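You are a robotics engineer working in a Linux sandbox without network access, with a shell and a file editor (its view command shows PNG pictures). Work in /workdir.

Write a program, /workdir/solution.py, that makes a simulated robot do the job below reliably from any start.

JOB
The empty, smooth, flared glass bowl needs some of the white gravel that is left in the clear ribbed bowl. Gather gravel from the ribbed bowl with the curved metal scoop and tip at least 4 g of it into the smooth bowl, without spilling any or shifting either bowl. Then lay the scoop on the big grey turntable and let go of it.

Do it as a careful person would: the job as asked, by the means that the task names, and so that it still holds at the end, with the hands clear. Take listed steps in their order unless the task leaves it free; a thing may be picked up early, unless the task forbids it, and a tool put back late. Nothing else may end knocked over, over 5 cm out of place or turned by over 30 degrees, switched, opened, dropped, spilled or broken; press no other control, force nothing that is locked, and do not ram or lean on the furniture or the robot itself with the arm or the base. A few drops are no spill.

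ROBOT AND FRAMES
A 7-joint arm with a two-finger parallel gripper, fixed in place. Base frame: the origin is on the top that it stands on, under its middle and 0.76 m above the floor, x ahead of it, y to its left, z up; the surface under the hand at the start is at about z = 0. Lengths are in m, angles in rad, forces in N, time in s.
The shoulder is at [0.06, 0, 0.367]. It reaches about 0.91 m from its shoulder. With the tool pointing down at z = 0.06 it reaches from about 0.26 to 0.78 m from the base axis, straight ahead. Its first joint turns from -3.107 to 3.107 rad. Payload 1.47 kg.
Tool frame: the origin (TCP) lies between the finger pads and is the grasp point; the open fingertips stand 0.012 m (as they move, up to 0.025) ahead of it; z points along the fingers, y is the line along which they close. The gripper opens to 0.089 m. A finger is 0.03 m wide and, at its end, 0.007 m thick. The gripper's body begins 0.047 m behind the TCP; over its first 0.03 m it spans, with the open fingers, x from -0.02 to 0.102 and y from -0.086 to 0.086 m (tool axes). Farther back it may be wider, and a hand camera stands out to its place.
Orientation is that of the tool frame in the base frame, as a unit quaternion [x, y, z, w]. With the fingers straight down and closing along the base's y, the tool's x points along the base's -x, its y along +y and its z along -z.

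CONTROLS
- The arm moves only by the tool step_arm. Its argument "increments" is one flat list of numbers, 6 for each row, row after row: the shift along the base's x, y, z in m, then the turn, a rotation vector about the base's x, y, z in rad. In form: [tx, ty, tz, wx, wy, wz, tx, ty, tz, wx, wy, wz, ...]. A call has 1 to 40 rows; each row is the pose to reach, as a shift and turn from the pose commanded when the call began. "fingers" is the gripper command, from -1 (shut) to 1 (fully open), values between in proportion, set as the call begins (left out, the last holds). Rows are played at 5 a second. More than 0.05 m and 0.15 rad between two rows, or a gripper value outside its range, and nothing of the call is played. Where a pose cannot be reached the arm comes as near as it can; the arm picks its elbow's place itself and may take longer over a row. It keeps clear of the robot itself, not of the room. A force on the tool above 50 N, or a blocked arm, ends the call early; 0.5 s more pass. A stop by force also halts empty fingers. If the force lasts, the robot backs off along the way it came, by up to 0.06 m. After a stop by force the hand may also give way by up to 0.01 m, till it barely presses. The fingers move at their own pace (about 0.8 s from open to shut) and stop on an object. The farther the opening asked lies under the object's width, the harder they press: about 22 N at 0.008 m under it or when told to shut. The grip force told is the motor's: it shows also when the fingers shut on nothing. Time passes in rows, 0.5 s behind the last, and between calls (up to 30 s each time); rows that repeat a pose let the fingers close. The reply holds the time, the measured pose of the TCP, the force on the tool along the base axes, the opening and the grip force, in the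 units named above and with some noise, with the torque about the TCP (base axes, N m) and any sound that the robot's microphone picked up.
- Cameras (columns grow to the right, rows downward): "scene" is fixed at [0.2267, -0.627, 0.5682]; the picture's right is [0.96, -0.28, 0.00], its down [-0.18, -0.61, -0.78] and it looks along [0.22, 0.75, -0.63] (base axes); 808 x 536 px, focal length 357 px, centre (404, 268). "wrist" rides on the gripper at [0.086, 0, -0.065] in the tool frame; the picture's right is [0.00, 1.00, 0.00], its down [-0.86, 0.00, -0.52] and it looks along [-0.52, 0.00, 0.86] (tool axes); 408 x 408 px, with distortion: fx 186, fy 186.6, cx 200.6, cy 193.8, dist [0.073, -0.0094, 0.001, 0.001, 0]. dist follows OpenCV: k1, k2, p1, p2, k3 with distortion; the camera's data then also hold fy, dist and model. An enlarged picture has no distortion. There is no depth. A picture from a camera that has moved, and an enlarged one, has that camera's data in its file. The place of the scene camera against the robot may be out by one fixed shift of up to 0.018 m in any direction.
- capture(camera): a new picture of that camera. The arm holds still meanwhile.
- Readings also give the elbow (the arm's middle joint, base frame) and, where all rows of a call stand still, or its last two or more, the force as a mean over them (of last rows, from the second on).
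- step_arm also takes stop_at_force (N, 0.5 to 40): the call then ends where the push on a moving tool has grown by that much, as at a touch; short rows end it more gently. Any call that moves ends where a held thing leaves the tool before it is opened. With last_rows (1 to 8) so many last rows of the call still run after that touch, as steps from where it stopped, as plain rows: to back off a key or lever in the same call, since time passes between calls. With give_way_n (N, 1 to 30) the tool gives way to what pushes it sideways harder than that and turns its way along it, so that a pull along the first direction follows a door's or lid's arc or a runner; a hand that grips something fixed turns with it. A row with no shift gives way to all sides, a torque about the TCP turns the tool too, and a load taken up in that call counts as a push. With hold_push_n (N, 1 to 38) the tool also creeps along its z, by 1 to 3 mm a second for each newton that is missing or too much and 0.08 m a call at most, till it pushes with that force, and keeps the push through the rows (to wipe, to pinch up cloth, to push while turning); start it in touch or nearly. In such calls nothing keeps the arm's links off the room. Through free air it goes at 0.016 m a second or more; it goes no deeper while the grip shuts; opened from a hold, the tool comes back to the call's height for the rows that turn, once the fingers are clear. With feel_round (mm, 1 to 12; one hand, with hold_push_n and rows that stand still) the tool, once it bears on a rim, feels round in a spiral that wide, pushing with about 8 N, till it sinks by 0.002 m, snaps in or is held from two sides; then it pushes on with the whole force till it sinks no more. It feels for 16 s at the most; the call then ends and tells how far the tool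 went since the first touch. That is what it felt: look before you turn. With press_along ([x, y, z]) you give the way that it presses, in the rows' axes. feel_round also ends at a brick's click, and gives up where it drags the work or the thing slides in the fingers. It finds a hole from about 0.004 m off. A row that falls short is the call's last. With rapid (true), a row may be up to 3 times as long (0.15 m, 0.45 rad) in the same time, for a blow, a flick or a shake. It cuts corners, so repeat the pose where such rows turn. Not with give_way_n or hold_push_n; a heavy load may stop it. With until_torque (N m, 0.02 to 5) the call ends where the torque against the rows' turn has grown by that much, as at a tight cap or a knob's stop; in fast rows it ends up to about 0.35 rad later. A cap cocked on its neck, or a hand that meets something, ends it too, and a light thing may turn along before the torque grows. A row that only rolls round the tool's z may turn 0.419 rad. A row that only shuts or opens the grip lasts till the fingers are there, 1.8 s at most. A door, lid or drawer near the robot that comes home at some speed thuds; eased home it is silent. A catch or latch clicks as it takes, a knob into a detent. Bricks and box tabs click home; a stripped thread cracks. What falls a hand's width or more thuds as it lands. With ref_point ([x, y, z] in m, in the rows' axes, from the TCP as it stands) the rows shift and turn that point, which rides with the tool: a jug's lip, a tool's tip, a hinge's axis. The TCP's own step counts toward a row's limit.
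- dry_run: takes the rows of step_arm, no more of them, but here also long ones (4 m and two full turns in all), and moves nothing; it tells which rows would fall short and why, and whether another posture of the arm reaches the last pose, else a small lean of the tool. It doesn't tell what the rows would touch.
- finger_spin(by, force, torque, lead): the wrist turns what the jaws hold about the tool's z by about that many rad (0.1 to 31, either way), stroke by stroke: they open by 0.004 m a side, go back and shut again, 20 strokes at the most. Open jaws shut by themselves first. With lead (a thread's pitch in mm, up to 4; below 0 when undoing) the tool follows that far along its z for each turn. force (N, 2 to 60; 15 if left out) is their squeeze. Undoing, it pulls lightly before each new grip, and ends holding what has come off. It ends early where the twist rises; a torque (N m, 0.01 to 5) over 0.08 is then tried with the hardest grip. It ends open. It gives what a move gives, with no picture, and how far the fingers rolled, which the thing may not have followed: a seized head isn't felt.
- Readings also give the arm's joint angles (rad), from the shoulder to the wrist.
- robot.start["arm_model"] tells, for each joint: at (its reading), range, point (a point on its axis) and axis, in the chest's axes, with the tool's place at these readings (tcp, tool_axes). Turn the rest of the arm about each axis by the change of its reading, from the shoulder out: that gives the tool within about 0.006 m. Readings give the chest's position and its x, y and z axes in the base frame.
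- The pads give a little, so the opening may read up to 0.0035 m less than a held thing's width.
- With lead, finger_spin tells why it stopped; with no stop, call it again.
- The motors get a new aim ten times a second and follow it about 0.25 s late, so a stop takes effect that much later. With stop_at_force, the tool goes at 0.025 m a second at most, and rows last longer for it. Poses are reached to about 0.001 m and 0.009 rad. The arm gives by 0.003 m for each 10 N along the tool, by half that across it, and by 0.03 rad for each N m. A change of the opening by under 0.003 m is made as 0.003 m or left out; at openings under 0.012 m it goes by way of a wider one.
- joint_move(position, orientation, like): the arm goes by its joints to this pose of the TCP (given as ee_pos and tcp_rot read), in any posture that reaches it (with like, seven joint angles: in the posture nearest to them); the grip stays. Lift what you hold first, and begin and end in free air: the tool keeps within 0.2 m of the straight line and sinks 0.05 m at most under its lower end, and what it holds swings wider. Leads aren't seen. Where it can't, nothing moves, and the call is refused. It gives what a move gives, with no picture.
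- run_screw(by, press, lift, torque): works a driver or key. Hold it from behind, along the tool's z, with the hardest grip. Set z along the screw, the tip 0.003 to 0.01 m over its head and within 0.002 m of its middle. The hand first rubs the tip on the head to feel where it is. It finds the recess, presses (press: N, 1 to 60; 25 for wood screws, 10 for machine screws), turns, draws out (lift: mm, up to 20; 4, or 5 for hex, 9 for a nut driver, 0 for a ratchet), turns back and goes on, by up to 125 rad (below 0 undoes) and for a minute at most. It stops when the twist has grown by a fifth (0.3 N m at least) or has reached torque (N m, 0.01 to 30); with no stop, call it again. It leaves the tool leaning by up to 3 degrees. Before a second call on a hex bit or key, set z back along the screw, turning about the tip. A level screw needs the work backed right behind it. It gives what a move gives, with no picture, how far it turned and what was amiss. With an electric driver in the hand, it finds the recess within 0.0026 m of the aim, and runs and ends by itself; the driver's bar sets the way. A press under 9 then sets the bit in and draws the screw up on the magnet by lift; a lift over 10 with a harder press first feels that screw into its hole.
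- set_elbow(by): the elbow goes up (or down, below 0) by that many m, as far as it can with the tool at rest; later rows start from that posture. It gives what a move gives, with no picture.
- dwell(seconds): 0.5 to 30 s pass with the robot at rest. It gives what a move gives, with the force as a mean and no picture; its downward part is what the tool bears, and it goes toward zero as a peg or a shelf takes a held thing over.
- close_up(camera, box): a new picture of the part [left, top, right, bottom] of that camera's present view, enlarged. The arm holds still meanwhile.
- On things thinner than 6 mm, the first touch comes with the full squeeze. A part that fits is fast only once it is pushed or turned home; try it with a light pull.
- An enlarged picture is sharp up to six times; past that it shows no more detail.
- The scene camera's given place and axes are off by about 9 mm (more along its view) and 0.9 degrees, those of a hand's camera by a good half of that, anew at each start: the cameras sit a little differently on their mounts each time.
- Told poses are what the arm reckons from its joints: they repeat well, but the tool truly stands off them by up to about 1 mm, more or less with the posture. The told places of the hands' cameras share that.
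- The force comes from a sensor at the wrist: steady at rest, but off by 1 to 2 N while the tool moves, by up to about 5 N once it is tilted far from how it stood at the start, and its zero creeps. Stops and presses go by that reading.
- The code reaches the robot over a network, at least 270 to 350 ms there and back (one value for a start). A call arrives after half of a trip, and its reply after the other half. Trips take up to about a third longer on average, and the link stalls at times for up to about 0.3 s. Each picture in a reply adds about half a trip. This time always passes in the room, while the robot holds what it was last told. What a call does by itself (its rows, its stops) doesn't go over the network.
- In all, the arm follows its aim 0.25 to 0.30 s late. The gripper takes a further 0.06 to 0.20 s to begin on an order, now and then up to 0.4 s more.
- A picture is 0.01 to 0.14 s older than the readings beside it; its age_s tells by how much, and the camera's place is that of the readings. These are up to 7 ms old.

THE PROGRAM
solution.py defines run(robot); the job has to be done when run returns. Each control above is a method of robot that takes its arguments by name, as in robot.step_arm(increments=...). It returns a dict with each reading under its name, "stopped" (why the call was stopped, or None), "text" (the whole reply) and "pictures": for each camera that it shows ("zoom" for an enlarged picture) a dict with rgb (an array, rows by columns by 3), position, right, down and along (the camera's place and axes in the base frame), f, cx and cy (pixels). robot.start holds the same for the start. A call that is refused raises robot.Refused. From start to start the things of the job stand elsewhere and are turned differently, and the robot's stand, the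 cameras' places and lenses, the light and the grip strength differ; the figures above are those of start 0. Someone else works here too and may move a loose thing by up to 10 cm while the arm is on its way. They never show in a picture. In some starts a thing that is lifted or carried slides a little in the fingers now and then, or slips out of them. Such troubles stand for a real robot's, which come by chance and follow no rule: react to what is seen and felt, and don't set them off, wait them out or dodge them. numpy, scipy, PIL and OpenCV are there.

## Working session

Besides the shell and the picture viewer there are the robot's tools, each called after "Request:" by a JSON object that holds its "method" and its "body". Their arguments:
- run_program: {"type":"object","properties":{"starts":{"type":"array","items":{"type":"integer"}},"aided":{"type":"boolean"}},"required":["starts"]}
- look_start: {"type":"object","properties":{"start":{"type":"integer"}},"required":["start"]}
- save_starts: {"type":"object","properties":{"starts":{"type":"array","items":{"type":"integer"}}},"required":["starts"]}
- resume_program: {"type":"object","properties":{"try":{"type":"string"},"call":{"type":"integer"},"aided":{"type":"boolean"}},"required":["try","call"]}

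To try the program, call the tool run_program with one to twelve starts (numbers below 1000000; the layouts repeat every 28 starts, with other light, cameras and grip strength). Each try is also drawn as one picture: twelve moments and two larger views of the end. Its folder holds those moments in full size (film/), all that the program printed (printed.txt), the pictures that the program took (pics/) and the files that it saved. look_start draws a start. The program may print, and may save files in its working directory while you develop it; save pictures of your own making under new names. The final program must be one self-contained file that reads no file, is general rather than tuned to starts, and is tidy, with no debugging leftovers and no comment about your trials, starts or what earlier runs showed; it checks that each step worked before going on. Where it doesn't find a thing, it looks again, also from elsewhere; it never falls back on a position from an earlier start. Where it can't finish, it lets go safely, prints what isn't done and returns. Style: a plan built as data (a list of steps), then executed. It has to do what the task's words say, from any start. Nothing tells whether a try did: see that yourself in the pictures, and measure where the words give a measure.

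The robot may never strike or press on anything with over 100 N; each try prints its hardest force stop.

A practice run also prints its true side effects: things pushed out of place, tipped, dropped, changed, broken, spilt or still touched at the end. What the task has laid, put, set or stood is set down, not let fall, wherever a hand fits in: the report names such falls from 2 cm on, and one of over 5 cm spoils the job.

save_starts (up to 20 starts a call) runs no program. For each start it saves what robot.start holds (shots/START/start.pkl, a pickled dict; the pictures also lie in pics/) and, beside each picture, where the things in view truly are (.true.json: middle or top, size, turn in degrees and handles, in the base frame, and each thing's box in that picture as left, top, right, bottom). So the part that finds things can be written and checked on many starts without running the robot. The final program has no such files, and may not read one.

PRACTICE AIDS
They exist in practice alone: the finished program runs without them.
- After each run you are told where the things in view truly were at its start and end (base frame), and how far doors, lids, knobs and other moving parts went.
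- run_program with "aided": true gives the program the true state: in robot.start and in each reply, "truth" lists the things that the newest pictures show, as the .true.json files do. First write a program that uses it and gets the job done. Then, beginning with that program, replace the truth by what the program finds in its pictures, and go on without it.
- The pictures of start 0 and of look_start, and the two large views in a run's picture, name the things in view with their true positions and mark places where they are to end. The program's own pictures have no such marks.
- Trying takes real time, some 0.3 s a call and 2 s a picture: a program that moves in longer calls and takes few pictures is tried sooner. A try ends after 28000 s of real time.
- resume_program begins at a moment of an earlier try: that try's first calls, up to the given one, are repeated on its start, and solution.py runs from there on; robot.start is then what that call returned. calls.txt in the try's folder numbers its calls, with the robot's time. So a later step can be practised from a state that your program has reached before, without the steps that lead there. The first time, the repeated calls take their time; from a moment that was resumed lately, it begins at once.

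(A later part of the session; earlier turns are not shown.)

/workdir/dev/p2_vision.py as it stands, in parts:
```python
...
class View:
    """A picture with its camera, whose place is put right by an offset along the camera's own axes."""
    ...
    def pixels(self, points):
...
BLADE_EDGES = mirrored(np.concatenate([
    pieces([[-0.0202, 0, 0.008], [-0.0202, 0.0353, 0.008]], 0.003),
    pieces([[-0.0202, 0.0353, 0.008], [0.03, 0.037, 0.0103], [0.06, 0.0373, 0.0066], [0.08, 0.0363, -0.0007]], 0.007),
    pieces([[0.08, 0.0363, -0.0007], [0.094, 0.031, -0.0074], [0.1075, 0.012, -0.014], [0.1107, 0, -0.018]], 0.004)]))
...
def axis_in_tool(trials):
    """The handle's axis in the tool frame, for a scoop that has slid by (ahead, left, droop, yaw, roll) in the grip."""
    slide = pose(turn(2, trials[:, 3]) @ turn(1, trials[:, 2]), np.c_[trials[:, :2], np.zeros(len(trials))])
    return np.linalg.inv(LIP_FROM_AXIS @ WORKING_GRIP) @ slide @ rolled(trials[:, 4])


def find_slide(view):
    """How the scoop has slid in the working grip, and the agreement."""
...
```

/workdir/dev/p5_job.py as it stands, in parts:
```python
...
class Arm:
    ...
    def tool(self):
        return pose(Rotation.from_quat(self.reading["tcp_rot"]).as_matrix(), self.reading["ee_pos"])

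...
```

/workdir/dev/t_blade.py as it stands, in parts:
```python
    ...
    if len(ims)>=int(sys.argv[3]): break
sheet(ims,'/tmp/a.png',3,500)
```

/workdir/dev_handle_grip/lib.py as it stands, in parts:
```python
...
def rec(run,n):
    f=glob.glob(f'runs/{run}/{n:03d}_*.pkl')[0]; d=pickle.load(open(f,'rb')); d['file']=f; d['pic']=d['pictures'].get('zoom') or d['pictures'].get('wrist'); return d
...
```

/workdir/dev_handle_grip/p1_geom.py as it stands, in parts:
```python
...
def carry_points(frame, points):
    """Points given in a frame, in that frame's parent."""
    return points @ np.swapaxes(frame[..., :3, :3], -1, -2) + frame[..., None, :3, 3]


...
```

```bash
cd /workdir/dev; cat p5_job.py; cat rec.py; cat lg.sh
```

```text
# ---------------------------------------------------------------- moving

class Failed(Exception):
    """A step didn't work."""


class ScoopLost(Failed):
    """The scoop is no longer in the fingers."""


SLOW, STEADY, BRISK = (0.006, 0.04), (0.016, 0.06), (0.03, 0.1)


def finger_command(gap):
    return float(np.clip(2 * gap / OPEN - 1, -1, 1))


class Arm:
    """The robot's moves, each of them checked."""

    def __init__(self, robot):
        self.robot = robot
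        self.reading = robot.start
        self.kinematics = Kinematics(robot.start)
        self.holding = None

    @property
    def joints(self):
        return np.array(self.reading["joint angles"])

    @property
    def tool(self):
        return pose(Rotation.from_quat(self.reading["tcp_rot"]).as_matrix(), self.reading["ee_pos"])

    @property
    def load(self):
        return SCOOP_BALLS if self.holding else FINGER_BALLS

    def has(self, hold):
        return hold.gaps[0] < self.reading["finger_gap"] < hold.gaps[1]

    def note(self, reading):
        self.reading = reading
        if self.holding and not self.has(self.holding):
            self.holding = None
            raise ScoopLost("the scoop has left the fingers")

    def try_rows(self, aims, **options):
        """Go through the tool poses, and tell whether the last one was reached."""
        for first in range(0, len(aims), 40):
            now = self.tool
            rows = [np.r_[aim[:3, 3] - now[:3, 3], Rotation.from_matrix(aim[:3, :3] @ now[:3, :3].T).as_rotvec()]
                    for aim in aims[first:first + 40]]
            self.note(self.robot.step_arm(increments=np.ravel(rows).tolist(), **options))
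            if self.reading["stopped"]:
                return False
        return np.linalg.norm(Kinematics.miss(self.tool[None], aims[-1])) < 0.012

    def try_keys(self, keys, grip, pace, **options):
        """Go from where the tool is to the first key, and on along the others."""
        aims = pose_steps(self.tool, key_pose(keys[0]) @ grip, *pace) + key_steps(keys, grip, *pace)
        return self.try_rows(aims, **options)

    def along(self, keys, grip, pace, **options):
        if not self.try_keys(keys, grip, pace, **options):
            raise Failed(f"the arm stopped short ({self.reading['stopped'] or 'out of reach'})")

    def rise_to(self, height):
        aim = self.tool
        if aim[2, 3] < height:
            aim[2, 3] = height
            self.try_rows(pose_steps(self.tool, aim, *BRISK))

    def open_to(self, gap):
        self.holding = None
        self.try_rows([self.tool], fingers=finger_command(gap))

    def close(self, hold):
        self.open_to(0)
        if not self.has(hold):
            raise Failed("the fingers missed the scoop")
        self.holding = hold

    def swing(self, last, piece=0.9):
        """Go by the joints to a posture, in pieces short enough to keep to the straight line between the postures."""
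        first = self.joints
        count = int(np.ceil(np.abs(last - first).max() / piece))
        for joints in np.linspace(first, last, count + 1)[1:]:
            tool = self.kinematics.forward(joints[None])[0][0]
            try:
                self.note(self.robot.joint_move(position=tool[:3, 3].tolist(), like=joints.tolist(),
                                                orientation=Rotation.from_matrix(tool[:3, :3]).as_quat().tolist()))
            except self.robot.Refused:
                if piece > 0.3:
                    self.swing(joints, piece / 4)
                elif not self.try_rows(pose_steps(self.tool, tool, *BRISK)):
                    raise Failed("the arm found no way there")
            if self.reading["stopped"]:
                raise Failed(f"the arm was stopped ({self.reading['stopped']})")

    def travel(self, goal, room):
        """Go to a posture if there is a clear way, and tell whether there was."""
        way = self.kinematics.way(self.joints, goal, room, self.load)
        for posture in way or []:
            self.swing(posture)
        return way is not None


# ---------------------------------------------------------------- the job

# A look is (the place looked at, the camera's height, the ways that it may face).
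SURVEY = ([(0.62 * heading(way), 0.56, way + rad([0, 20, -20])) for way in rad([20, -25, 65])]
          + [(far * heading(rad(way)), 0.56, AZIMUTHS[::2])
             for far, way in ((0.75, 45), (0.75, 0), (0.42, 40), (0.42, -45), (0.45, 90), (0.42, 0), (0.75, 80))])
CARRY_TURNS = np.arange(-120, 121, 20)
CLEAR_HEIGHT = 0.26


class Job:
    """What is known of the table, and the steps of the job."""

    def __init__(self, robot):
        self.arm = Arm(robot)
        self.kinematics = self.arm.kinematics
        self.eyes = Eyes(self.arm)
        self.places = {}
        self.sought = set(THINGS)
        self.strokes = 0
        self.loaded = False
        self.grams = 0.0

    # What is known

    @property
    def room(self):
        return Room(self.places, self.eyes.scene_camera)

    @property
    def served(self):
        """Whether the smooth bowl holds enough, with a margin for pebbles miscounted."""
        return self.grams >= 1.5 * WANTED_GRAMS

    @property
    def laid(self):
        return (not self.arm.holding and SCOOP not in self.sought
                and np.linalg.norm(self.places[SCOOP][:2] - self.places[TURNTABLE]) < 0.05)

    @property
    def needs_scoop(self):
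        return not self.arm.holding and not (self.served and self.laid)

    @property
    def sits_well(self):
        """Whether the scoop has slid so little that it will stay in the fingers for a stroke and the tipping."""
        _, _, droop, _, roll = np.abs(self.eyes.slide)
        return droop < rad(10) and roll < rad(28)

    def floor_at(self, place):
        on_turntable = TURNTABLE in self.places and np.linalg.norm(place[:2] - self.places[TURNTABLE]) < TURNTABLE.radius
        return TURNTABLE.height if on_turntable else 0.0

    def scoop_key(self, height):
        scoop = self.places[SCOOP]
        return level_key(scoop[:2], scoop[2], self.floor_at(scoop) + height)

    def grip(self, roll=1.0):
        """The tool's pose in the lip's frame as the scoop now sits, with this share of its roll."""
        return np.linalg.inv(axis_in_tool(self.eyes.slide[None] * [1, 1, 1, 1, roll])[0] @ LIP_FROM_AXIS)

    # Getting about

    def routes(self, grip, legs, starts=None, tries=30):
        """Clear routes through the legs, from one of the starting keys or else from where the arm is."""
        joints = self.arm.joints
        if starts is None:
            routes = [Route(joints, joints, pose_key(self.arm.tool @ np.linalg.inv(grip)), 1.0)]
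        else:
            routes = routes_from(self.kinematics, self.room, grip, starts, joints, tries)
        for leg in legs:
            routes = extend_routes(self.kinematics, self.room, grip, routes, leg)
        return routes

    def begin(self, routes):
        """Travel to the start of the best route that can be got to, and return that route."""
        for route in routes[:8]:
            if self.arm.travel(route.first, self.room):
                return route
        raise Failed("there is no clear way")

    def look_at(self, place, height=0.42, ways=AZIMUTHS[::2]):
        """Point the hand's camera down at a place, with the fingers and a held scoop out of the line of sight."""
        way, back = (part.ravel() for part in np.meshgrid(ways, [0, 0.1, 0.2]))
        turns = turn(2, way) @ leaning_tool(rad(-5 if self.arm.holding else 25) + np.arctan2(back, height))
        cameras = np.c_[place[:2] - back[:, None] * heading(way), np.full(len(way), height)]
        joints, which, _ = self.kinematics.postures(pose(turns, cameras - turns @ WRIST_CAMERA), self.room, 12)
        ease = self.kinematics.free_ease(joints, self.room, self.arm.load)
        worth = np.minimum(ease, 0.8) - 0.1 * np.linalg.norm(joints - self.arm.joints, axis=1) - 2 * back[which]
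        return any(self.arm.travel(joints[i], self.room) for i in np.argsort(-worth)[:6] if ease[i] > 0)

    # Looking

    def see(self, thing, view, leeway=np.inf):
        """Bring a thing's place up to date. It is a failure if it is gone, or has moved by more than the leeway."""
        before = self.places[thing]
        floor, least = (self.floor_at(before), 0.5) if thing is SCOOP else (0.0, 0.25)
        if view.share_seen(outline_at(thing, before, floor)) < least:
            return
        place = self.eyes.follow(view, thing, before, least, floor)
        if place is None:
            self.sought.add(thing)
            raise Failed(f"the {thing.name} isn't seen where it was")
        self.places[thing] = place
        if np.linalg.norm(place[:2] - before[:2]) + 0.1 * np.abs(wrap(place[2:] - before[2:])).sum() > leeway:
            if not self.loaded:
                self.sought.add(thing)
            raise Failed(f"the {thing.name} has moved")

    def see_from_above(self, thing):
        if not self.look_at(self.places[thing]):
            raise Failed(f"the {thing.name} can't be looked at")
        view = self.eyes.table_view()
        self.see(thing, view)
        return view

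    def see_blade(self):
        """See how the scoop sits in the grip, and tell how many pebbles show in it."""
        pebbles = self.eyes.study_blade()
        if pebbles is None:
            raise Failed("the scoop doesn't sit in the grip as it should")
        return pebbles

    def looks(self, leads):
        """Where to look: where the sought things were last seen, then all over the table, following up leads."""
        yield from [(self.places[thing], 0.48) for thing in THINGS if thing in self.sought and thing in self.places]
        for i, look in enumerate(SURVEY):
            yield look
            for thing in THINGS:
                if i >= 2 and thing in self.sought and thing in leads:
                    yield leads.pop(thing)[0], 0.48

    def find_things(self):
        self.arm.rise_to(CLEAR_HEIGHT if self.places else 0.4)
        leads = {}
        for look in self.looks(leads):
            if self.look_at(*look):
                view = self.eyes.table_view()
                for thing in [thing for thing in THINGS if thing in self.sought]:
                    place, agreement = self.eyes.identify(view, thing, self.floor_at)
                    if agreement >= thing.sure:
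                        self.places[thing] = place
                        self.sought.remove(thing)
                    elif agreement > leads.get(thing, (None, 0.8 * thing.sure))[1]:
                        leads[thing] = place, agreement
            if not self.sought:
                return
        raise Failed("not seen: " + ", ".join(thing.name for thing in THINGS if thing in self.sought))

    # Taking the scoop

    def grasp(self, hold):
        """From over the scoop, bring the open fingers down round it, looking on the way, and shut them."""
        for height, opening in ((0.05, OPEN), (0.0, hold.opening)):
            self.see(SCOOP, self.eyes.table_view(), leeway=0.025)
            self.arm.along([self.scoop_key(height)], hold.grip, STEADY, stop_at_force=8, fingers=finger_command(opening))
        self.arm.close(hold)

    def taking_routes(self):
        floor = self.floor_at(self.places[SCOOP])
        return self.routes(WORKING_GRIP, [down_and_up(floor, CARRY_HEIGHT)], [self.scoop_key(HOVER)], tries=100)

    def present_scoop(self):
        """If the working hold has no room where the scoop lies, turn and shift the scoop on the table."""
        scoop = self.places[SCOOP]
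        if self.floor_at(scoop) or any(route.ease > 0.35 for route in self.taking_routes()):
            return
        legs = [down_and_up(0, 0.006), slide_along(better_rests(self.kinematics, self.room, scoop[:2], scoop[2]))]
        ways = [(route.worth - 0.06 * i, i, route) for i, hold in enumerate(TURNING_HOLDS)
                for route in self.routes(hold.grip, legs, [self.scoop_key(HOVER)])[:1]]
        if not ways:
            return
        _, i, route = max(ways)
        hold, keys = TURNING_HOLDS[i], self.begin([route]).legs[1]
        self.grasp(hold)
        self.arm.along(keys[1:-1], hold.grip, STEADY)
        self.places[SCOOP] = scoop_place(keys[-1])
        self.arm.open_to(hold.opening)
        self.arm.along(keys[-1:], hold.grip, BRISK)
        self.arm.open_to(OPEN)

    def take_scoop(self):
        self.begin(self.taking_routes())
        self.grasp(WORKING_HOLD)
        if self.eyes.study_blade() is None or not self.sits_well:
            self.arm.open_to(OPEN)
            raise Failed("the scoop sits badly in the fingers")
        self.arm.along([self.scoop_key(CARRY_HEIGHT)], WORKING_GRIP, STEADY)

    # Moving the gravel

    def gravel_routes(self, starts=None):
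        deeper = 0.004 * min(self.strokes, 2)
        legs = [stroke_through(self.places[RIBBED], deeper), go_over(self.places[FLARED], CARRY_TURNS), tip_into(self.places[FLARED])]
        return self.routes(self.grip(), legs, starts)

    def gather(self):
        """Draw the scoop through the top of the gravel, gently enough to leave the bowl in its place."""
        self.begin(self.gravel_routes([carry_key(self.places[RIBBED], way) for way in AZIMUTHS]))
        self.see_blade()
        self.see(RIBBED, self.eyes.table_view(), leeway=0.025)
        keys, grip = self.begin(self.gravel_routes()).legs[0], self.grip()
        self.arm.along(keys[:2], grip, STEADY)
        self.see(RIBBED, self.eyes.table_view(), leeway=0.02)
        self.strokes += 1
        for i in range(1, len(keys) - 3):
            self.arm.along(keys[i:i + 2], grip, SLOW, stop_at_force=7)
        self.arm.along(keys[-3:], grip, SLOW)
        if self.see_blade() < 2:
            raise Failed("the scoop came up with too little gravel")
        self.loaded = True

    def tip_over(self, bowl):
        """Carry the gravel level to a bowl, and tip it in from just over the rim."""
        route = self.begin(self.routes(self.grip(), [go_over(self.places[bowl], CARRY_TURNS), tip_into(self.places[bowl])]))
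        self.arm.along(route.legs[0], self.grip(), STEADY)
        self.see_blade()
        self.see(bowl, self.eyes.table_view(), leeway=0.025)
        keys, grip = self.begin(self.routes(self.grip(), [tip_into(self.places[bowl])])).legs[0], self.grip()
        self.arm.along(keys[:3], grip, STEADY)
        self.see(bowl, self.eyes.table_view(), leeway=0.015)
        self.arm.along(keys[2:4], grip, STEADY)
        self.loaded = False
        self.arm.along(keys[3:5], grip, SLOW)
        for _ in range(3):
            self.arm.note(self.arm.robot.dwell(seconds=1.0))
            if not self.eyes.study_blade():
                break
            self.arm.try_rows([key_pose(with_height(keys[4], keys[4, 2] + up)) @ grip for up in (0.015, 0, 0.015, 0, 0)])
        self.arm.along(keys[4:], grip, STEADY)

    def tip(self):
        self.tip_over(FLARED)

    def tip_back(self):
        self.tip_over(RIBBED)

    def measure(self):
        view = self.see_from_above(FLARED)
        self.grams = PEBBLE_GRAMS * self.eyes.count_pebbles(view, self.places[FLARED])
        if not self.served:
            raise Failed(f"only about {self.grams:.0f} g show in the smooth bowl")

    # Putting the scoop down

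    def set_down(self, middle, ways):
        """Lower the level scoop till it touches, open the fingers and draw the hand up."""
        floor = self.floor_at(middle)
        starts = [level_key(middle, way, floor + 0.11) for way in ways]
        key = self.begin(self.routes(self.grip(roll=0), [down_and_up(floor, floor + 0.11)], starts)).legs[0][0]
        self.arm.along([with_height(key, floor + 0.05)], self.grip(roll=0), STEADY)
        self.eyes.study_blade()
        grip = self.grip(roll=0)
        self.arm.try_keys([with_height(key, floor + 0.02), with_height(key, floor - 0.005)], grip, SLOW, stop_at_force=3)
        if (self.arm.tool @ np.linalg.inv(grip))[2, 3] > floor + 0.012:
            raise Failed("the scoop met something on the way down")
        self.places[SCOOP] = scoop_place(key)
        self.arm.open_to(OPEN)
        self.arm.rise_to(CLEAR_HEIGHT)

    def lay_scoop(self):
        self.see_from_above(TURNTABLE)
        self.set_down(self.places[TURNTABLE], AZIMUTHS)

    def check_scoop(self):
        self.see_from_above(SCOOP)
        if not self.laid:
            raise Failed("the scoop doesn't lie on the turntable")

    # When something has gone wrong

    def recover(self, trouble):
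        """Draw the hand up. Unless it has the scoop in the working hold, open it and count the scoop as lost."""
        if isinstance(trouble, ScoopLost):
            self.places[SCOOP] = np.r_[self.arm.tool[:2, 3], 0]
        if self.arm.holding is not WORKING_HOLD:
            self.arm.open_to(max(self.arm.reading["finger_gap"] + 0.01, 0.05))
            self.loaded = False
            self.sought.add(SCOOP)
        self.arm.rise_to(CLEAR_HEIGHT)
        if not self.arm.holding:
            self.arm.open_to(OPEN)

    def put_back(self):
        self.set_down(self.places[SCOOP][:2], self.places[SCOOP][2:])


@dataclass(frozen=True)
class Step:
    aim: str
    action: callable
    needed: callable = lambda job: True


PLAN = [
    Step("tip the gravel back, to be free to look round", Job.tip_back, lambda job: job.loaded and job.sought),
    Step("find the things", Job.find_things, lambda job: job.sought),
    Step("turn the scoop to the hand", Job.present_scoop, lambda job: job.needs_scoop),
    Step("take the scoop", Job.take_scoop, lambda job: job.needs_scoop),
    Step("gather gravel from the ribbed bowl", Job.gather, lambda job: not job.served and not job.loaded),
    Step("tip the gravel into the smooth bowl", Job.tip, lambda job: job.loaded),
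    Step("see that the smooth bowl holds enough", Job.measure, lambda job: not job.served),
    Step("lay the scoop on the turntable", Job.lay_scoop, lambda job: job.arm.holding),
    Step("see that the scoop lies on the turntable", Job.check_scoop),
]
GIVING_UP = [
    Step("tip the gravel back", Job.tip_back, lambda job: job.loaded),
    Step("lay the scoop on the turntable", Job.lay_scoop, lambda job: job.arm.holding),
    Step("put the scoop back on the table", Job.put_back, lambda job: job.arm.holding),
]
ROUNDS = 12


def carry_out(job, steps):
    """Do the steps that are still needed, in their order, and tell whether all of them worked."""
    refused = job.arm.robot.Refused
    for step in steps:
        try:
            if step.needed(job):
                step.action(job)
        except (Failed, refused) as trouble:
            print(f"Could not {step.aim}: {trouble}.")
            try:
                job.recover(trouble)
            except (Failed, refused):
                job.recover(ScoopLost())
            return False
    return True


def run(robot):
    job = Job(robot)
    if any(carry_out(job, PLAN) for _ in range(ROUNDS)):
        print(f"Done: at least {job.grams:.0f} g of gravel show in the smooth bowl, and the scoop lies on the turntable.")
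        return
    for step in GIVING_UP:
        carry_out(job, [step])
    if not job.served:
        print(f"Not done: only about {job.grams:.0f} g of gravel were seen in the smooth bowl.")
    if not job.laid:
        print("Not done: the scoop has not been seen to lie on the turntable.")


# ---- development recorder
import pickle as _pk, time as _tm, builtins as _bi
def print(*a):
    t=' '.join(map(str,a)); open('log.txt','a').write(t+'\n')
    if t.startswith(('Could','Done','Not','   !!','   SOUND')): _bi.print(t)
_NAMES={RIBBED:'ribbed bowl',FLARED:'flared bowl',TURNTABLE:'turntable',SCOOP:'metal scoop'}
class _Proxy:
    def __init__(s,r):
        s.r=r; s.start=r.start; s.Refused=r.Refused; s.n=0; s.known={}; s.tag='start'; s.job=None; s.t=0; s.keep(r.start)
    def keep(s,r):
        for t in r.get('truth') or []:
            o=s.known.get(t['name']); s.known[t['name']]=t
            if o and t['name'] in('ribbed bowl','flared bowl','turntable'):
                d=np.linalg.norm(np.subtract(o.get('centre',o.get('top')),t.get('centre',t.get('top'))))
                if d>.004: print('   !! %s moved %d mm at t=%s'%(t['name'],d*1e3,r.get('time_s')))
        if r.get('pictures'):
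            s.n+=1; d={k:v for k,v in r.items() if k!='truth'}; d['known']=dict(s.known); d['tag']=s.tag
            if s.job: d.update(gap=s.job.arm.reading['finger_gap'],holding=bool(s.job.arm.holding),slide=s.job.eyes.slide,offset=s.job.eyes.offset,places={t.name:p for t,p in s.job.places.items()})
            _pk.dump(d,open(f'{s.n:03d}_{s.tag}.pkl','wb'))
        if r.get('stopped'): print('   stop:',str(r['stopped'])[11:50],r.get('contact_force'),'z',r['ee_pos'][2],'scoopz',s.known.get('metal scoop',{}).get('centre',[0]*3)[2],'t',r.get('time_s'))
        if any(w in r.get('text','') for w in('thud','sound','heard','clatter')) and s.tag!='start': print('   SOUND',[l[:150] for l in r['text'].split('\n') if any(w in l for w in('thud','sound','heard','clatter'))])
        s.t=r.get('time_s',s.t); return r
    def __getattr__(s,k):
        f=getattr(s.r,k); return lambda **kw: s.keep(f(**kw))
    def true(s,th):
        t=s.known.get(_NAMES[th])
        if not t: return None
        if th is SCOOP: az=wrap(rad(t['yaw'])+np.pi); return np.r_[np.array(t['handles'][0][:2])+0.0655*heading(az),az]
        return np.array(t.get('centre',t.get('top'))[:2])
_P=[None]
def _err(th,p):
    t=_P[0].true(th)
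    return '%s'%np.round(p,3) if t is None else '%d'%(np.linalg.norm(p[:2]-t[:2])*1e3)+('/%d'%np.degrees(wrap(p[2]-t[2])) if th is SCOOP else '')
_locate=locate
def locate(view,thing,middle,reach,least,floor=0.0):
    F=_locate(view,thing,middle,reach,least,floor)
    print('      #%d %s r%.2f'%(_P[0].n,thing.name[:6],reach),' '.join('[%s a%.2f v%.2f%s]'%(_err(thing,p),a,view.share_seen(outline_at(thing,p,floor)),' g%.3f'%graininess(view,p) if thing.grain else '') for p,a in F[:3]))
    return F
_find_slide=find_slide
def find_slide(view):
    s,a=_find_slide(view); print('      #%d slide'%_P[0].n,(s*[1e3,1e3,57.3,57.3,57.3]).round(1),'a%.2f'%a,'gap',_P[0].job.arm.reading['finger_gap']); return s,a
def _spy(cls,name):
    f=getattr(cls,name)
    def g(*a,**k):
        r=f(*a,**k); print('      %s ->'%name,r); return r
    setattr(cls,name,g)
_spy(Eyes,'study_blade'); _spy(Eyes,'count_pebbles')
_init=Job.__init__
def _i(self,robot): _init(self,robot); robot.job=self
Job.__init__=_i
_close=Arm.close
def _c(self,hold):
    try: _close(self,hold)
    finally: print('      close',[i for i,h in enumerate(TURNING_HOLDS) if h is hold],self.reading['finger_gap'])
Arm.close=_c
_begin=Job.begin
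def _b(self,routes):
    r=_begin(self,routes)
    if _P[0].tag in('gather','tip'): print('      route ease %.2f'%r.ease,[np.degrees(l[min(2,len(l)-1),3:]).round().tolist() for l in r.legs])
    return r
Job.begin=_b
def _wrapstep(st):
    def act(job):
        _P[0].tag=st.action.__name__.replace('_',''); print('%s t=%s'%(_P[0].tag,_P[0].t)); st.action(job)
    return Step(st.aim,act,st.needed)
PLAN=[_wrapstep(s) for s in PLAN]; GIVING_UP=[_wrapstep(s) for s in GIVING_UP]
_run=run
def run(robot):
    _P[0]=_Proxy(robot); _run(_P[0]); print('end t=',_P[0].t)
#!/bin/bash
# compact log: skip the survey's details
for r in "$@"; do echo "== $r"; awk '/^findthings/{s=1;print;next} /^[a-z]/{s=0} !s' runs/$r/log.txt | sed -E 's/^ +//; s/\] \[[^]]*\] \[[^]]*\]$/]/' | tr '\n' '|' | sed 's/|\([a-z]* t=\)/\n\1/g'; echo; done
```

```bash
cd /workdir; ls runs | tail -30; dev/lg.sh $(ls runs | grep '^026') | cut -c1-900
```

```text
017_start42
017_start43
018_start44
018_start45
018_start46
018_start47
018_start48
018_start49
018_start50
018_start51
018_start52
018_start53
018_start54
018_start55
019_start52
020_start52
021_start52
022_start49
022_start52
023_start49
023_start52
024_start53
024_start55
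025_start52
025_start55
026_start52
026_start55
027_start49
027_start52
028_start52
== 026_start52
findthings t=0.0
presentscoop t=7.6
takescoop t=7.6|#7 scoop r0.13 [2/0 a0.86 v0.94]|#8 scoop r0.13 [2/0 a0.89 v0.87]|close [] 0.0728|#9 slide [-1.6 -1.8 -2.5 -0.5 -9. ] a0.91 gap 0.0728|study_blade -> 1|stop: row 7: the held thing left the tool; th [0.5, -0.3, -0.2] z 0.1153 scoopz 0.021 t 35.3|Could not take the scoop: the scoop has left the fingers.
findthings t=40.5
presentscoop t=43.4
takescoop t=43.4|#12 scoop r0.13 [2/0 a0.90 v0.91]|#13 scoop r0.13 [1/0 a0.85 v0.86]|close [] 0.0733|#14 slide [-0.6  1.4 -2.   1.4  7.6] a0.92 gap 0.0733|study_blade -> 0|stop: row 4: the held thing left the tool; th [0.0, 0.2, 0.3] z 0.0889 scoopz 0.021 t 64.2|Could not take the scoop: the scoop has left the fingers.
findthings t=69.4
presentscoop t=71.1
takescoop t=71.1|#17 scoop r0.13 [2/0 a0.89 v0.91]|#18 scoop r0.13 [1/0 a0.84 v0.87]|close [] 0.0733|#19 slide [-1.1  1.6 -1.8  1.1  8.9] a0.92 gap 0.0733|study_blade -> 0
gather t=92.5|route ease 0.65 [[75.0, 42.0, 50.0], [75.0, -4.0, 0.0], [81.0, 45.0, 0.0]]|#20 slide [-2.1  3.  -4.7  0.4 14.3] a0.86 gap 0.072|study_blade -> 0|#21 ribbed r0.13 [5 a0.87 v0.68 gnan]|route ease 0.22 [[75.0, 42.0, 50.0], [75.0, -4.0, 0.0], [81.0, 45.0, 0.0]]|#22 ribbed r0.13 [4 a0.92 v0.25 g0.178]|!! ribbed bowl moved 4 mm at t=115.3|#23 slide [-2.1 -1.3 -4.6 -1.  32.9] a0.74 gap 0.0691|study_blade -> 7
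tip t=123.2|route ease 0.34 [[-6.0, -4.0, 0.0], [-12.0, 23.0, -39.0]]|#24 slide [-2.6  3.5 -8.4  2.3 26.9] a0.67 gap 0.0656|study_blade -> 8|#25 smooth r0.13 [3 a0.75 v0.49]|Could not tip the gravel into the smooth bowl: there is no clear way.
tip t=133.7|route ease 0.08 [[79.0, -4.0, 0.0], [85.0, 45.0, 0.0]]|#26 slide [-3.1  3.4 -5.6  3.9 22.4] a0.78 gap 0.0656|study_blade -> 7|#27 smooth r0.13 [5 a0.73 v0.58]|route ease 0.02 [[84.0, 45.0, 0.0]]|#28 smooth r0.13 [4 a0.74 v0.42]|#29 slide [-2.6  3.4 -5.9  3.1 26.1] a0.80 gap 0.0648|study_blade -> 0
measure t=160.6|#30 smooth r0.13 [4 a0.77 v0.49]|count_pebbles -> 13
layscoop t=164.2|stop: ing left the tool; the commanded pose i [0.5, -0.1, 0.4] z 0.376 scoopz 0.022 t 167.3|SOUND ['heard: thud']|Could not lay the scoop on the turntable: the scoop has left the fingers.
findthings t=170.7
presentscoop t=172.5
takescoop t=172.5|Could not take the scoop: there is no clear way.
findthings t=179.7
presentscoop t=181.2
takescoop t=181.2|Could not take the scoop: there is no clear way.
findthings t=188.0
presentscoop t=189.5
takescoop t=189.5|Could not take the scoop: there is no clear way.
findthings t=196.3
presentscoop t=197.8
takescoop t=197.8|Could not take the scoop: there is no clear way.
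findthings t=204.5
presentscoop t=206.0
takescoop t=206.0|Could not take the scoop: there is no clear way.
findthings t=213.1
presentscoop t=214.7
takescoop t=214.7|Could not take the scoop: there is no clear way.
findthings t=221.6
presentscoop t=223.1
takescoop t=223.1|Could not take the scoop: there is no clear way.
findthings t=229.9
presentscoop t=231.1
takescoop t=231.1|Could not take the scoop: there is no clear way.|Not done: the scoop has not been seen to lie on the turntable.
end t= 238.0|
== 026_start55
findthings t=0.0
presentscoop t=20.5
takescoop t=20.5|#9 scoop r0.13 [2/0 a0.89 v0.91]|#10 scoop r0.13 [2/0 a0.89 v0.85]|close [] 0.0728|#11 slide [-0.8 -1.7 -1.4 -0.8 -8.7] a0.95 gap 0.0728|study_blade -> 0
gather t=43.6|route ease 1.15 [[150.0, 68.0, 0.0], [150.0, -4.0, 0.0], [150.0, 45.0, 0.0]]|#12 slide [ -1.4  -1.9  -3.8   0.4 -12.1] a0.86 gap 0.0728|study_blade -> 0|#13 ribbed r0.13 [0 a0.87 v0.69 gnan]|route ease 1.00 [[151.0, 68.0, 0.0], [151.0, -4.0, 0.0], [151.0, 45.0, 0.0]]|#14 ribbed r0.13 [2 a0.97 v0.32 g0.150]|#15 slide [ -1.7  -2.1  -1.   -1.9 -11.4] a0.78 gap 0.072|study_blade -> 8
tip t=82.9|route ease 1.00 [[149.0, -4.0, 0.0], [149.0, 45.0, 0.0]]|#16 slide [ -3.2  -1.2  -2.2  -2.8 -11.8] a0.79 gap 0.072|study_blade -> 10|#17 smooth r0.13 [3 a0.53 v0.54]|Could not tip the gravel into the smooth bowl: the smooth bowl isn't seen where it was.
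tipback t=93.5|#18 slide [ -1.9  -1.3  -1.4  -2.7 -12.1] a0.78 gap 0.072|study_blade -> 8|#19 ribbed r0.13 [0 a0.88 v0.68 gnan]|#20 ribbed r0.13 [1 a0.95 v0.44 g0.134] [34 a0.19 v0.51 g0.114]|#21 slide [ -3.4  -2.2  -2.5  -1.3 -12.9] a0.86 gap 0.072|study_blade -> 0
findthings t=120.2
gather t=125.1|route ease 1.23 [[165.0, 68.0, 0.0], [165.0, -4.0, 0.0], [165.0, 45.0, 0.0]]|#24 slide [ -3.3  -2.4  -2.3  -0.6 -13.8] a0.78 gap 0.072|study_blade -> 0|#25 ribbed r0.13 [1 a0.92 v0.65 gnan]|route ease 1.00 [[166.0, 68.0, 0.0], [166.0, -4.0, 0.0], [166.0, 45.0, 0.0]]|#26 ribbed r0.13 [1 a0.95 v0.35 g0.153]|#27 slide [ -3.4  -1.5  -3.6  -2.1 -10.5] a0.64 gap 0.072|study_blade -> 11
tip t=162.3|route ease 1.00 [[164.0, -4.0, 0.0], [164.0, 45.0, 0.0]]|#28 slide [ -3.6  -2.4  -3.1  -0.9 -14.2] a0.78 gap 0.072|study_blade -> 8|#29 smooth r0.13 [3 a0.56 v0.56]|Could not tip the gravel into the smooth bowl: the smooth bowl isn't seen where it was.
tipback t=172.9|#30 slide [ -3.3  -2.1  -2.1  -1.7 -12.5] a0.69 gap 0.072|study_blade -> 10|#31 ribbed r0.13 [2 a0.89 v0.61 gnan]|#32 ribbed r0.13 [2 a0.96 v0.43 g0.143]|#33 slide [ -3.6  -2.3  -2.5  -1.2 -12.9] a0.87 gap 0.072|study_blade -> 0
findthings t=198.7
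gather t=205.2|route ease 1.26 [[165.0, 68.0, 0.0], [165.0, -4.0, 0.0], [165.0, 45.0, 0.0]]|#36 slide [ -3.5  -1.6  -1.5  -2.1 -10.1] a0.78 gap 0.072|study_blade -> 0|#37 ribbed r0.13 [1 a0.91 v0.66 gnan]|route ease 1.00 [[165.0, 68.0, 0.0], [165.0, -4.0, 0.0], [165.0, 45.0, 0.0]]|#38 ribbed r0.13 [1 a0.95 v0.36 g0.146]|#39 slide [ -3.3  -2.4  -1.8  -0.6 -13.8] a0.64 gap 0.072|study_blade -> 16
tip t=241.1|route ease 1.00 [[166.0, -4.0, 0.0], [166.0, 45.0, 0.0]]|#40 slide [ -3.4  -1.6  -2.5  -2.5 -11.4] a0.76 gap 0.072|study_blade -> 14|#41 smooth r0.13 [2 a0.61 v0.52]|route ease 1.00 [[164.0, 45.0, 0.0]]|#42 smooth r0.13 [4 a0.84 v0.43]|#43 slide [ -1.7  -2.3  -1.7  -1.5 -12.5] a0.92 gap 0.0715|study_blade -> 0
measure t=269.1|#44 smooth r0.13 [2 a0.97 v0.51]|count_pebbles -> 30
layscoop t=272.9|#46 turnta r0.13 [4 a0.70 v0.48 g0.002]|#47 slide [ -3.2  -2.3  -2.3  -1.4 -13. ] a0.90 gap 0.0715|study_blade -> 1|stop: row 10: the force on the tool changed b [0.3, 0.4, 0.2] z 0.0501 scoopz 0.047 t 289.3
checkscoop t=293.0|#48 scoop r0.13 [3/-2 a0.75 v1.00]|Done: at least 26 g of gravel show in the smooth bowl, and the scoop lies on the turntable.
end t= 295.0|
```

```bash
cd /workdir; for r in runs/017* runs/018*; do echo -n "$r: "; grep -E 'study_blade|count_pebbles|^tip|^gather|^measure' $r/log.txt | sed -E 's/^ +//; s/study_blade -> /b/; s/count_pebbles -> /C/; s/ t=.*//' | tr '\n' ' '; echo; done; cat dev/t_legs.py dev/t_far.py dev/lib.py dev/fake.py
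```

```text
runs/017_start34: b0 gather b0 b6 tip b8 b0 measure C32 b0 
runs/017_start39: b0 gather b0 b4 tip b3 b0 measure C20 b0 
runs/017_start42: b0 gather b0 b5 tip b5 b0 measure C15 b0 
runs/017_start43: b0 gather b0 b5 tip b4 b0 measure C13 b0 
runs/018_start44: b1 gather b1 b8 tip b9 b0 measure C19 b0 
runs/018_start45: b0 gather b0 b4 tip b4 b0 measure C11 b0 
runs/018_start46: b0 gather gather b0 b7 tip b6 b0 measure C17 b0 
runs/018_start47: b0 gather b0 b7 tip b5 b0 measure C14 b0 
runs/018_start48: b0 gather b0 b8 tip b9 b0 measure C25 b0 
runs/018_start49: b0 b0 b0 gather b0 b7 tip b5 b0 measure C14 
runs/018_start50: b0 gather b0 b6 tip b6 b0 measure C21 b0 
runs/018_start51: b0 gather b0 b7 tip b5 b0 measure C18 b0 
runs/018_start52: b0 gather b0 b2 tip b1 gather b4 b15 tip 
runs/018_start53: b0 gather gather gather gather gather gather gather gather gather gather gather gather b0 
runs/018_start54: b0 gather b0 b5 tip b5 b0 measure C19 b0 
runs/018_start55: b0 gather gather gather gather gather gather gather gather gather gather gather gather b0 
import sys,time; sys.path.insert(0,'dev'); import fake
exec(''.join(open(f'dev/{n}.py').read() for n in ('p1_geom','p3_plan','p4_legs')))
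def thing(rep,name):
    for t in rep['truth']:
        if t['name']==name: return t
G=eval(sys.argv[1])
for s in map(int,sys.argv[2:]):
    st=fake.start(s); K=Kinematics(st); q0=np.array(st['joint angles'])
    pl={RIBBED:np.array(thing(st,'ribbed bowl')['centre'][:2]),FLARED:np.array(thing(st,'flared bowl')['centre'][:2]),TURNTABLE:np.array(thing(st,'turntable')['top'][:2])}
    room=Room(pl,st['pictures']['scene']['position']); sc=thing(st,'metal scoop')
    t=time.time(); out=['far %.2f'%np.linalg.norm(pl[RIBBED]-[.06,0])]
    R=routes_from(K,room,G,[level_key(np.array(sc['centre'][:2]),rad(sc['yaw'])+np.pi,HOVER)],q0,100)
    R=extend_routes(K,room,G,R,down_and_up(0,CARRY_HEIGHT)); out.append('grasp %s'%(R and round(R[0].ease,2)))
    R=routes_from(K,room,G,[carry_key(pl[RIBBED],a) for a in AZIMUTHS],q0)
    for leg in (stroke_through(pl[RIBBED],0),go_over(pl[FLARED],np.arange(-120,121,20)),tip_into(pl[FLARED])):
        R=extend_routes(K,room,G,R,leg); out.append('%d %s'%(len(R),R and round(max(r.ease for r in R),2)))
    if R: r=R[0]; out.append('ease %.2f dig %s pour %s'%(r.ease,np.degrees(r.legs[0][2,3:]).round(),np.degrees(r.legs[2][-1,3:]).round()))
    R=routes_from(K,room,G,[level_key(pl[TURNTABLE],a,0.14) for a in AZIMUTHS],q0)
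    R=extend_routes(K,room,G,R,down_and_up(0.025,0.14)); out.append('lay %s'%(R and round(R[0].ease,2)))
    print(s,' | '.join(out),flush=True)
import sys,time; sys.path.insert(0,'dev'); import fake
exec(''.join(open(f'dev/{n}.py').read() for n in ('p1_geom','p3_plan','p4_legs')))
def thing(rep,name):
    for t in rep['truth']:
        if t['name']==name: return t
G0=eval(sys.argv[1])
for s in map(int,sys.argv[2:]):
    st=fake.start(s); K=Kinematics(st); q0=np.array(st['joint angles'])
    pl={RIBBED:np.array(thing(st,'ribbed bowl')['centre'][:2]),FLARED:np.array(thing(st,'flared bowl')['centre'][:2]),TURNTABLE:np.array(thing(st,'turntable')['top'][:2])}
    room=Room(pl,st['pictures']['scene']['position']); out=[]
    for roll in (-30,-12,12,30):
        c=np.array([0,0,.025]); Rr=turn(0,rad(-roll)); G=pose(Rr,c-Rr@c)@G0
        R=routes_from(K,room,G,[carry_key(pl[RIBBED],a) for a in AZIMUTHS],q0)
        for leg in (stroke_through(pl[RIBBED],0),go_over(pl[FLARED],np.arange(-120,121,20)),tip_into(pl[FLARED])):
            R=extend_routes(K,room,G,R,leg)
        out.append('%d: %s'%(roll,R and '%.2f %s'%(R[0].ease,np.degrees(R[0].legs[0][2,3:]).round())))
    print(s,' | '.join(out),flush=True)
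import sys; sys.path.insert(0,'dev'); from data import *
exec(''.join(open(f'dev/{n}.py').read() for n in ('p1_geom','p3_plan','p4_legs','p2_vision','p5_job')))
NAMES={RIBBED:'ribbed bowl',FLARED:'flared bowl',TURNTABLE:'turntable',SCOOP:'metal scoop'}
def tr(d,th):
    t=d['known'].get(NAMES[th])
    if not t: return None
    if th is SCOOP: az=rad(t['yaw'])+np.pi; return np.r_[np.array(t['handles'][0][:2])+.0655*heading(az),az]
    return np.array(t.get('centre',t.get('top'))[:2])
def rec(run,n):
    f=glob.glob(f'runs/{run}/{n:03d}_*.pkl')[0]; d=pickle.load(open(f,'rb')); d['file']=f; d['pic']=d['pictures'].get('zoom') or d['pictures'].get('wrist'); return d
def view(d):
    v=View(d['pic'],d['offset']); v.hide_hand(d['gap'])
    if d['holding']:
        ax=v.tool@axis_in_tool(d['slide'][None])[0]
        for p in (np.vstack([BLADE_EDGES[:,0],BLADE_FLOOR]),HANDLE_EDGES[:,0]): v.hide(carry_points(ax,p))
    return v
def masked(v):
    im=v.rgb.copy(); im[v.clear<.5]=im[v.clear<.5]//2+np.array([110,0,0],np.uint8); return im
import pickle,json,sys
def start(s):
    d=pickle.load(open(f'shots/{s}/start.pkl','rb')); t={}
    for c in ('wrist','scene'):
        for x in json.load(open(f'shots/{s}/pics/000_{c}.true.json'))['things']: t[x['name']]=x
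    d['truth']=list(t.values()); return d
```

```bash
cd /workdir; cut -c1-110 runs/026_start55/calls.txt | sed -n '17,42p;90,140p'
```

```text
17 29.1 s joint_move
18 29.4 s capture
19 33.1 s step_arm
20 33.4 s capture
21 37.5 s step_arm
22 39.4 s step_arm
23 39.7 s close_up
24 43.6 s step_arm
25 46.7 s joint_move
26 48.6 s joint_move
27 50.6 s joint_move
28 52.7 s joint_move
29 54.7 s joint_move
30 55.0 s close_up
31 56.1 s capture
32 62.2 s step_arm
33 62.6 s capture
34 66.2 s step_arm
35 68.9 s step_arm
36 71.9 s step_arm
37 75.2 s step_arm
38 78.2 s step_arm
39 82.9 s step_arm
40 83.2 s close_up
41 90.1 s step_arm
42 90.4 s close_up
90 205.2 s joint_move
91 205.5 s capture
92 206.6 s close_up
93 210.0 s joint_move
94 211.8 s joint_move
95 212.2 s close_up
96 213.2 s capture
97 219.1 s step_arm
98 219.3 s capture
99 223.3 s step_arm
100 226.0 s step_arm
101 229.0 s step_arm
102 232.3 s step_arm
103 236.1 s step_arm
104 241.1 s step_arm
105 241.4 s close_up
106 248.3 s step_arm
107 248.6 s close_up
108 249.7 s capture
109 255.3 s step_arm
110 255.6 s capture
111 259.4 s step_arm
112 264.4 s step_arm
113 266.2 s dwell
114 266.5 s close_up
115 269.1 s step_arm
116 271.1 s joint_move
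117 272.9 s joint_move
118 273.2 s capture
119 274.0 s close_up
120 276.7 s joint_move
121 278.3 s joint_move
122 278.6 s capture
123 281.2 s joint_move
124 283.3 s joint_move
125 284.9 s step_arm
126 285.2 s close_up
127 289.3 s step_arm
128 290.8 s step_arm
129 293.0 s step_arm
130 295.0 s joint_move
131 295.3 s capture
```

```bash
cd /workdir; cat dev/t_blade.py; ls runs/026_start52/*.pkl | tr '\n' ' '; python3 - <<'E'
import sys; sys.path.insert(0,'dev')
exec(open('dev/lib.py').read())
ims=[]
for n in (21,22,25,27,28,30):
    d=rec('026_start52',n); im=np.ascontiguousarray(d['pic']['rgb']).copy()
    im=cv2.resize(im,(408,408)) if im.shape[0]!=408 else im
    cv2.rectangle(im,(70,90),(330,350),(255,0,0),1); cv2.putText(im,'%d gap %.4f'%(n,d['gap']),(5,15),0,.5,(255,255,0),1); ims.append(im)
cv2.imwrite('/tmp/a.png',np.vstack([np.hstack(ims[:3]),np.hstack(ims[3:])])[...,::-1])
E
```

```text
import sys; sys.path.insert(0,'dev'); from lib import *
ims=[]
for d in recs(sys.argv[1],sys.argv[2]):
    if 'zoom' not in d['pictures'] or not d.get('holding') or abs(d['pic']['cx']-d['pic']['rgb'].shape[1]/2)>60: continue
    v=View(d['pic'],d['offset']); s,a=find_slide(v); im=masked(v)
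    for e in v.pixels(carry_points(v.tool@axis_in_tool(s[None])[0],BLADE_EDGES)): cv2.line(im,*[tuple(np.round(p).astype(int)) for p in e],(0,255,0),1)
    ims.append((im,'%s %s a%.2f'%(d['file'][5:22],(s*[1e3,1e3,57.3,57.3,57.3]).round(0),a)))
    if len(ims)>=int(sys.argv[3]): break
sheet(ims,'/tmp/a.png',3,500)
runs/026_start52/001_start.pkl runs/026_start52/002_findthings.pkl runs/026_start52/003_findthings.pkl runs/026_start52/004_findthings.pkl runs/026_start52/005_findthings.pkl runs/026_start52/006_findthings.pkl runs/026_start52/007_takescoop.pkl runs/026_start52/008_takescoop.pkl runs/026_start52/009_takescoop.pkl runs/026_start52/010_findthings.pkl runs/026_start52/011_findthings.pkl runs/026_start52/012_takescoop.pkl runs/026_start52/013_takescoop.pkl runs/026_start52/014_takescoop.pkl runs/026_start52/015_findthings.pkl runs/026_start52/016_findthings.pkl runs/026_start52/017_takescoop.pkl runs/026_start52/018_takescoop.pkl runs/026_start52/019_takescoop.pkl runs/026_start52/020_gather.pkl runs/026_start52/021_gather.pkl runs/026_start52/022_gather.pkl runs/026_start52/023_gather.pkl runs/026_start52/024_tip.pkl runs/026_start52/025_tip.pkl runs/026_start52/026_tip.pkl runs/026_start52/027_tip.pkl runs/026_start52/028_tip.pkl runs/026_start52/029_tip.pkl runs/026_start52/030_measure.pkl runs/026_start52/031_measure.pkl runs/026_start52/032_findthings.pkl runs/026_start52/033_findthings.pkl runs/026_start52/034_findthings.pkl runs/026_start52/035_findthings.pkl runs/026_start52/036_findthings.pkl runs/026_start52/037_findthings.pkl runs/026_start52/038_findthings.pkl runs/026_start52/039_findthings.pkl runs/026_start52/040_findthings.pkl runs/026_start52/041_findthings.pkl runs/026_start52/042_findthings.pkl runs/026_start52/043_findthings.pkl runs/026_start52/044_findthings.pkl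 runs/026_start52/045_findthings.pkl runs/026_start52/046_findthings.pkl runs/026_start52/047_findthings.pkl 
```

View /tmp/a.png

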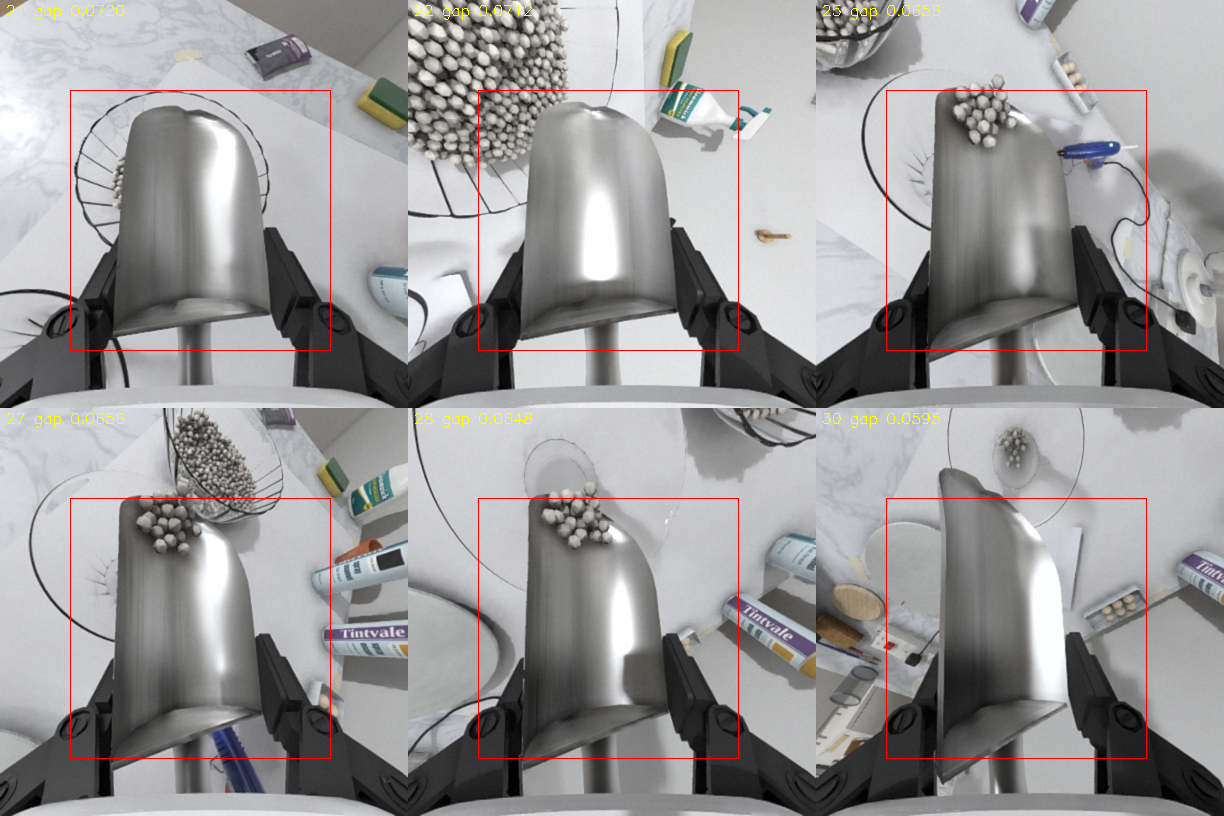

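```bash
cd /workdir; python3 - <<'E'
import sys,time; sys.path.insert(0,'dev')
exec(open('dev/lib.py').read())
ims=[]
for n in (21,22,25,27,28,30):
    d=rec('026_start52',n); v=View(d['pic'],d['offset']); t=time.time(); s,a=find_slide(v); t=time.time()-t; im=cv2.resize(v.rgb,None,fx=1.5,fy=1.5)
    for e in v.pixels(carry_points(v.tool@axis_in_tool(s[None])[0],BLADE_EDGES))*1.5: cv2.line(im,*[tuple(np.round(p).astype(int)) for p in e],(0,255,0),1)
    cv2.putText(im,'%d gap %.4f %s a%.2f t%.2f'%(n,d['gap'],(s*[1e3,1e3,57.3,57.3,57.3]).round(0),a,t),(5,15),0,.5,(255,255,0),1); ims.append(im)
cv2.imwrite('/tmp/a.png',np.vstack([np.hstack(ims[:3]),np.hstack(ims[3:])])[...,::-1])
E
```

```text
(no output)
```

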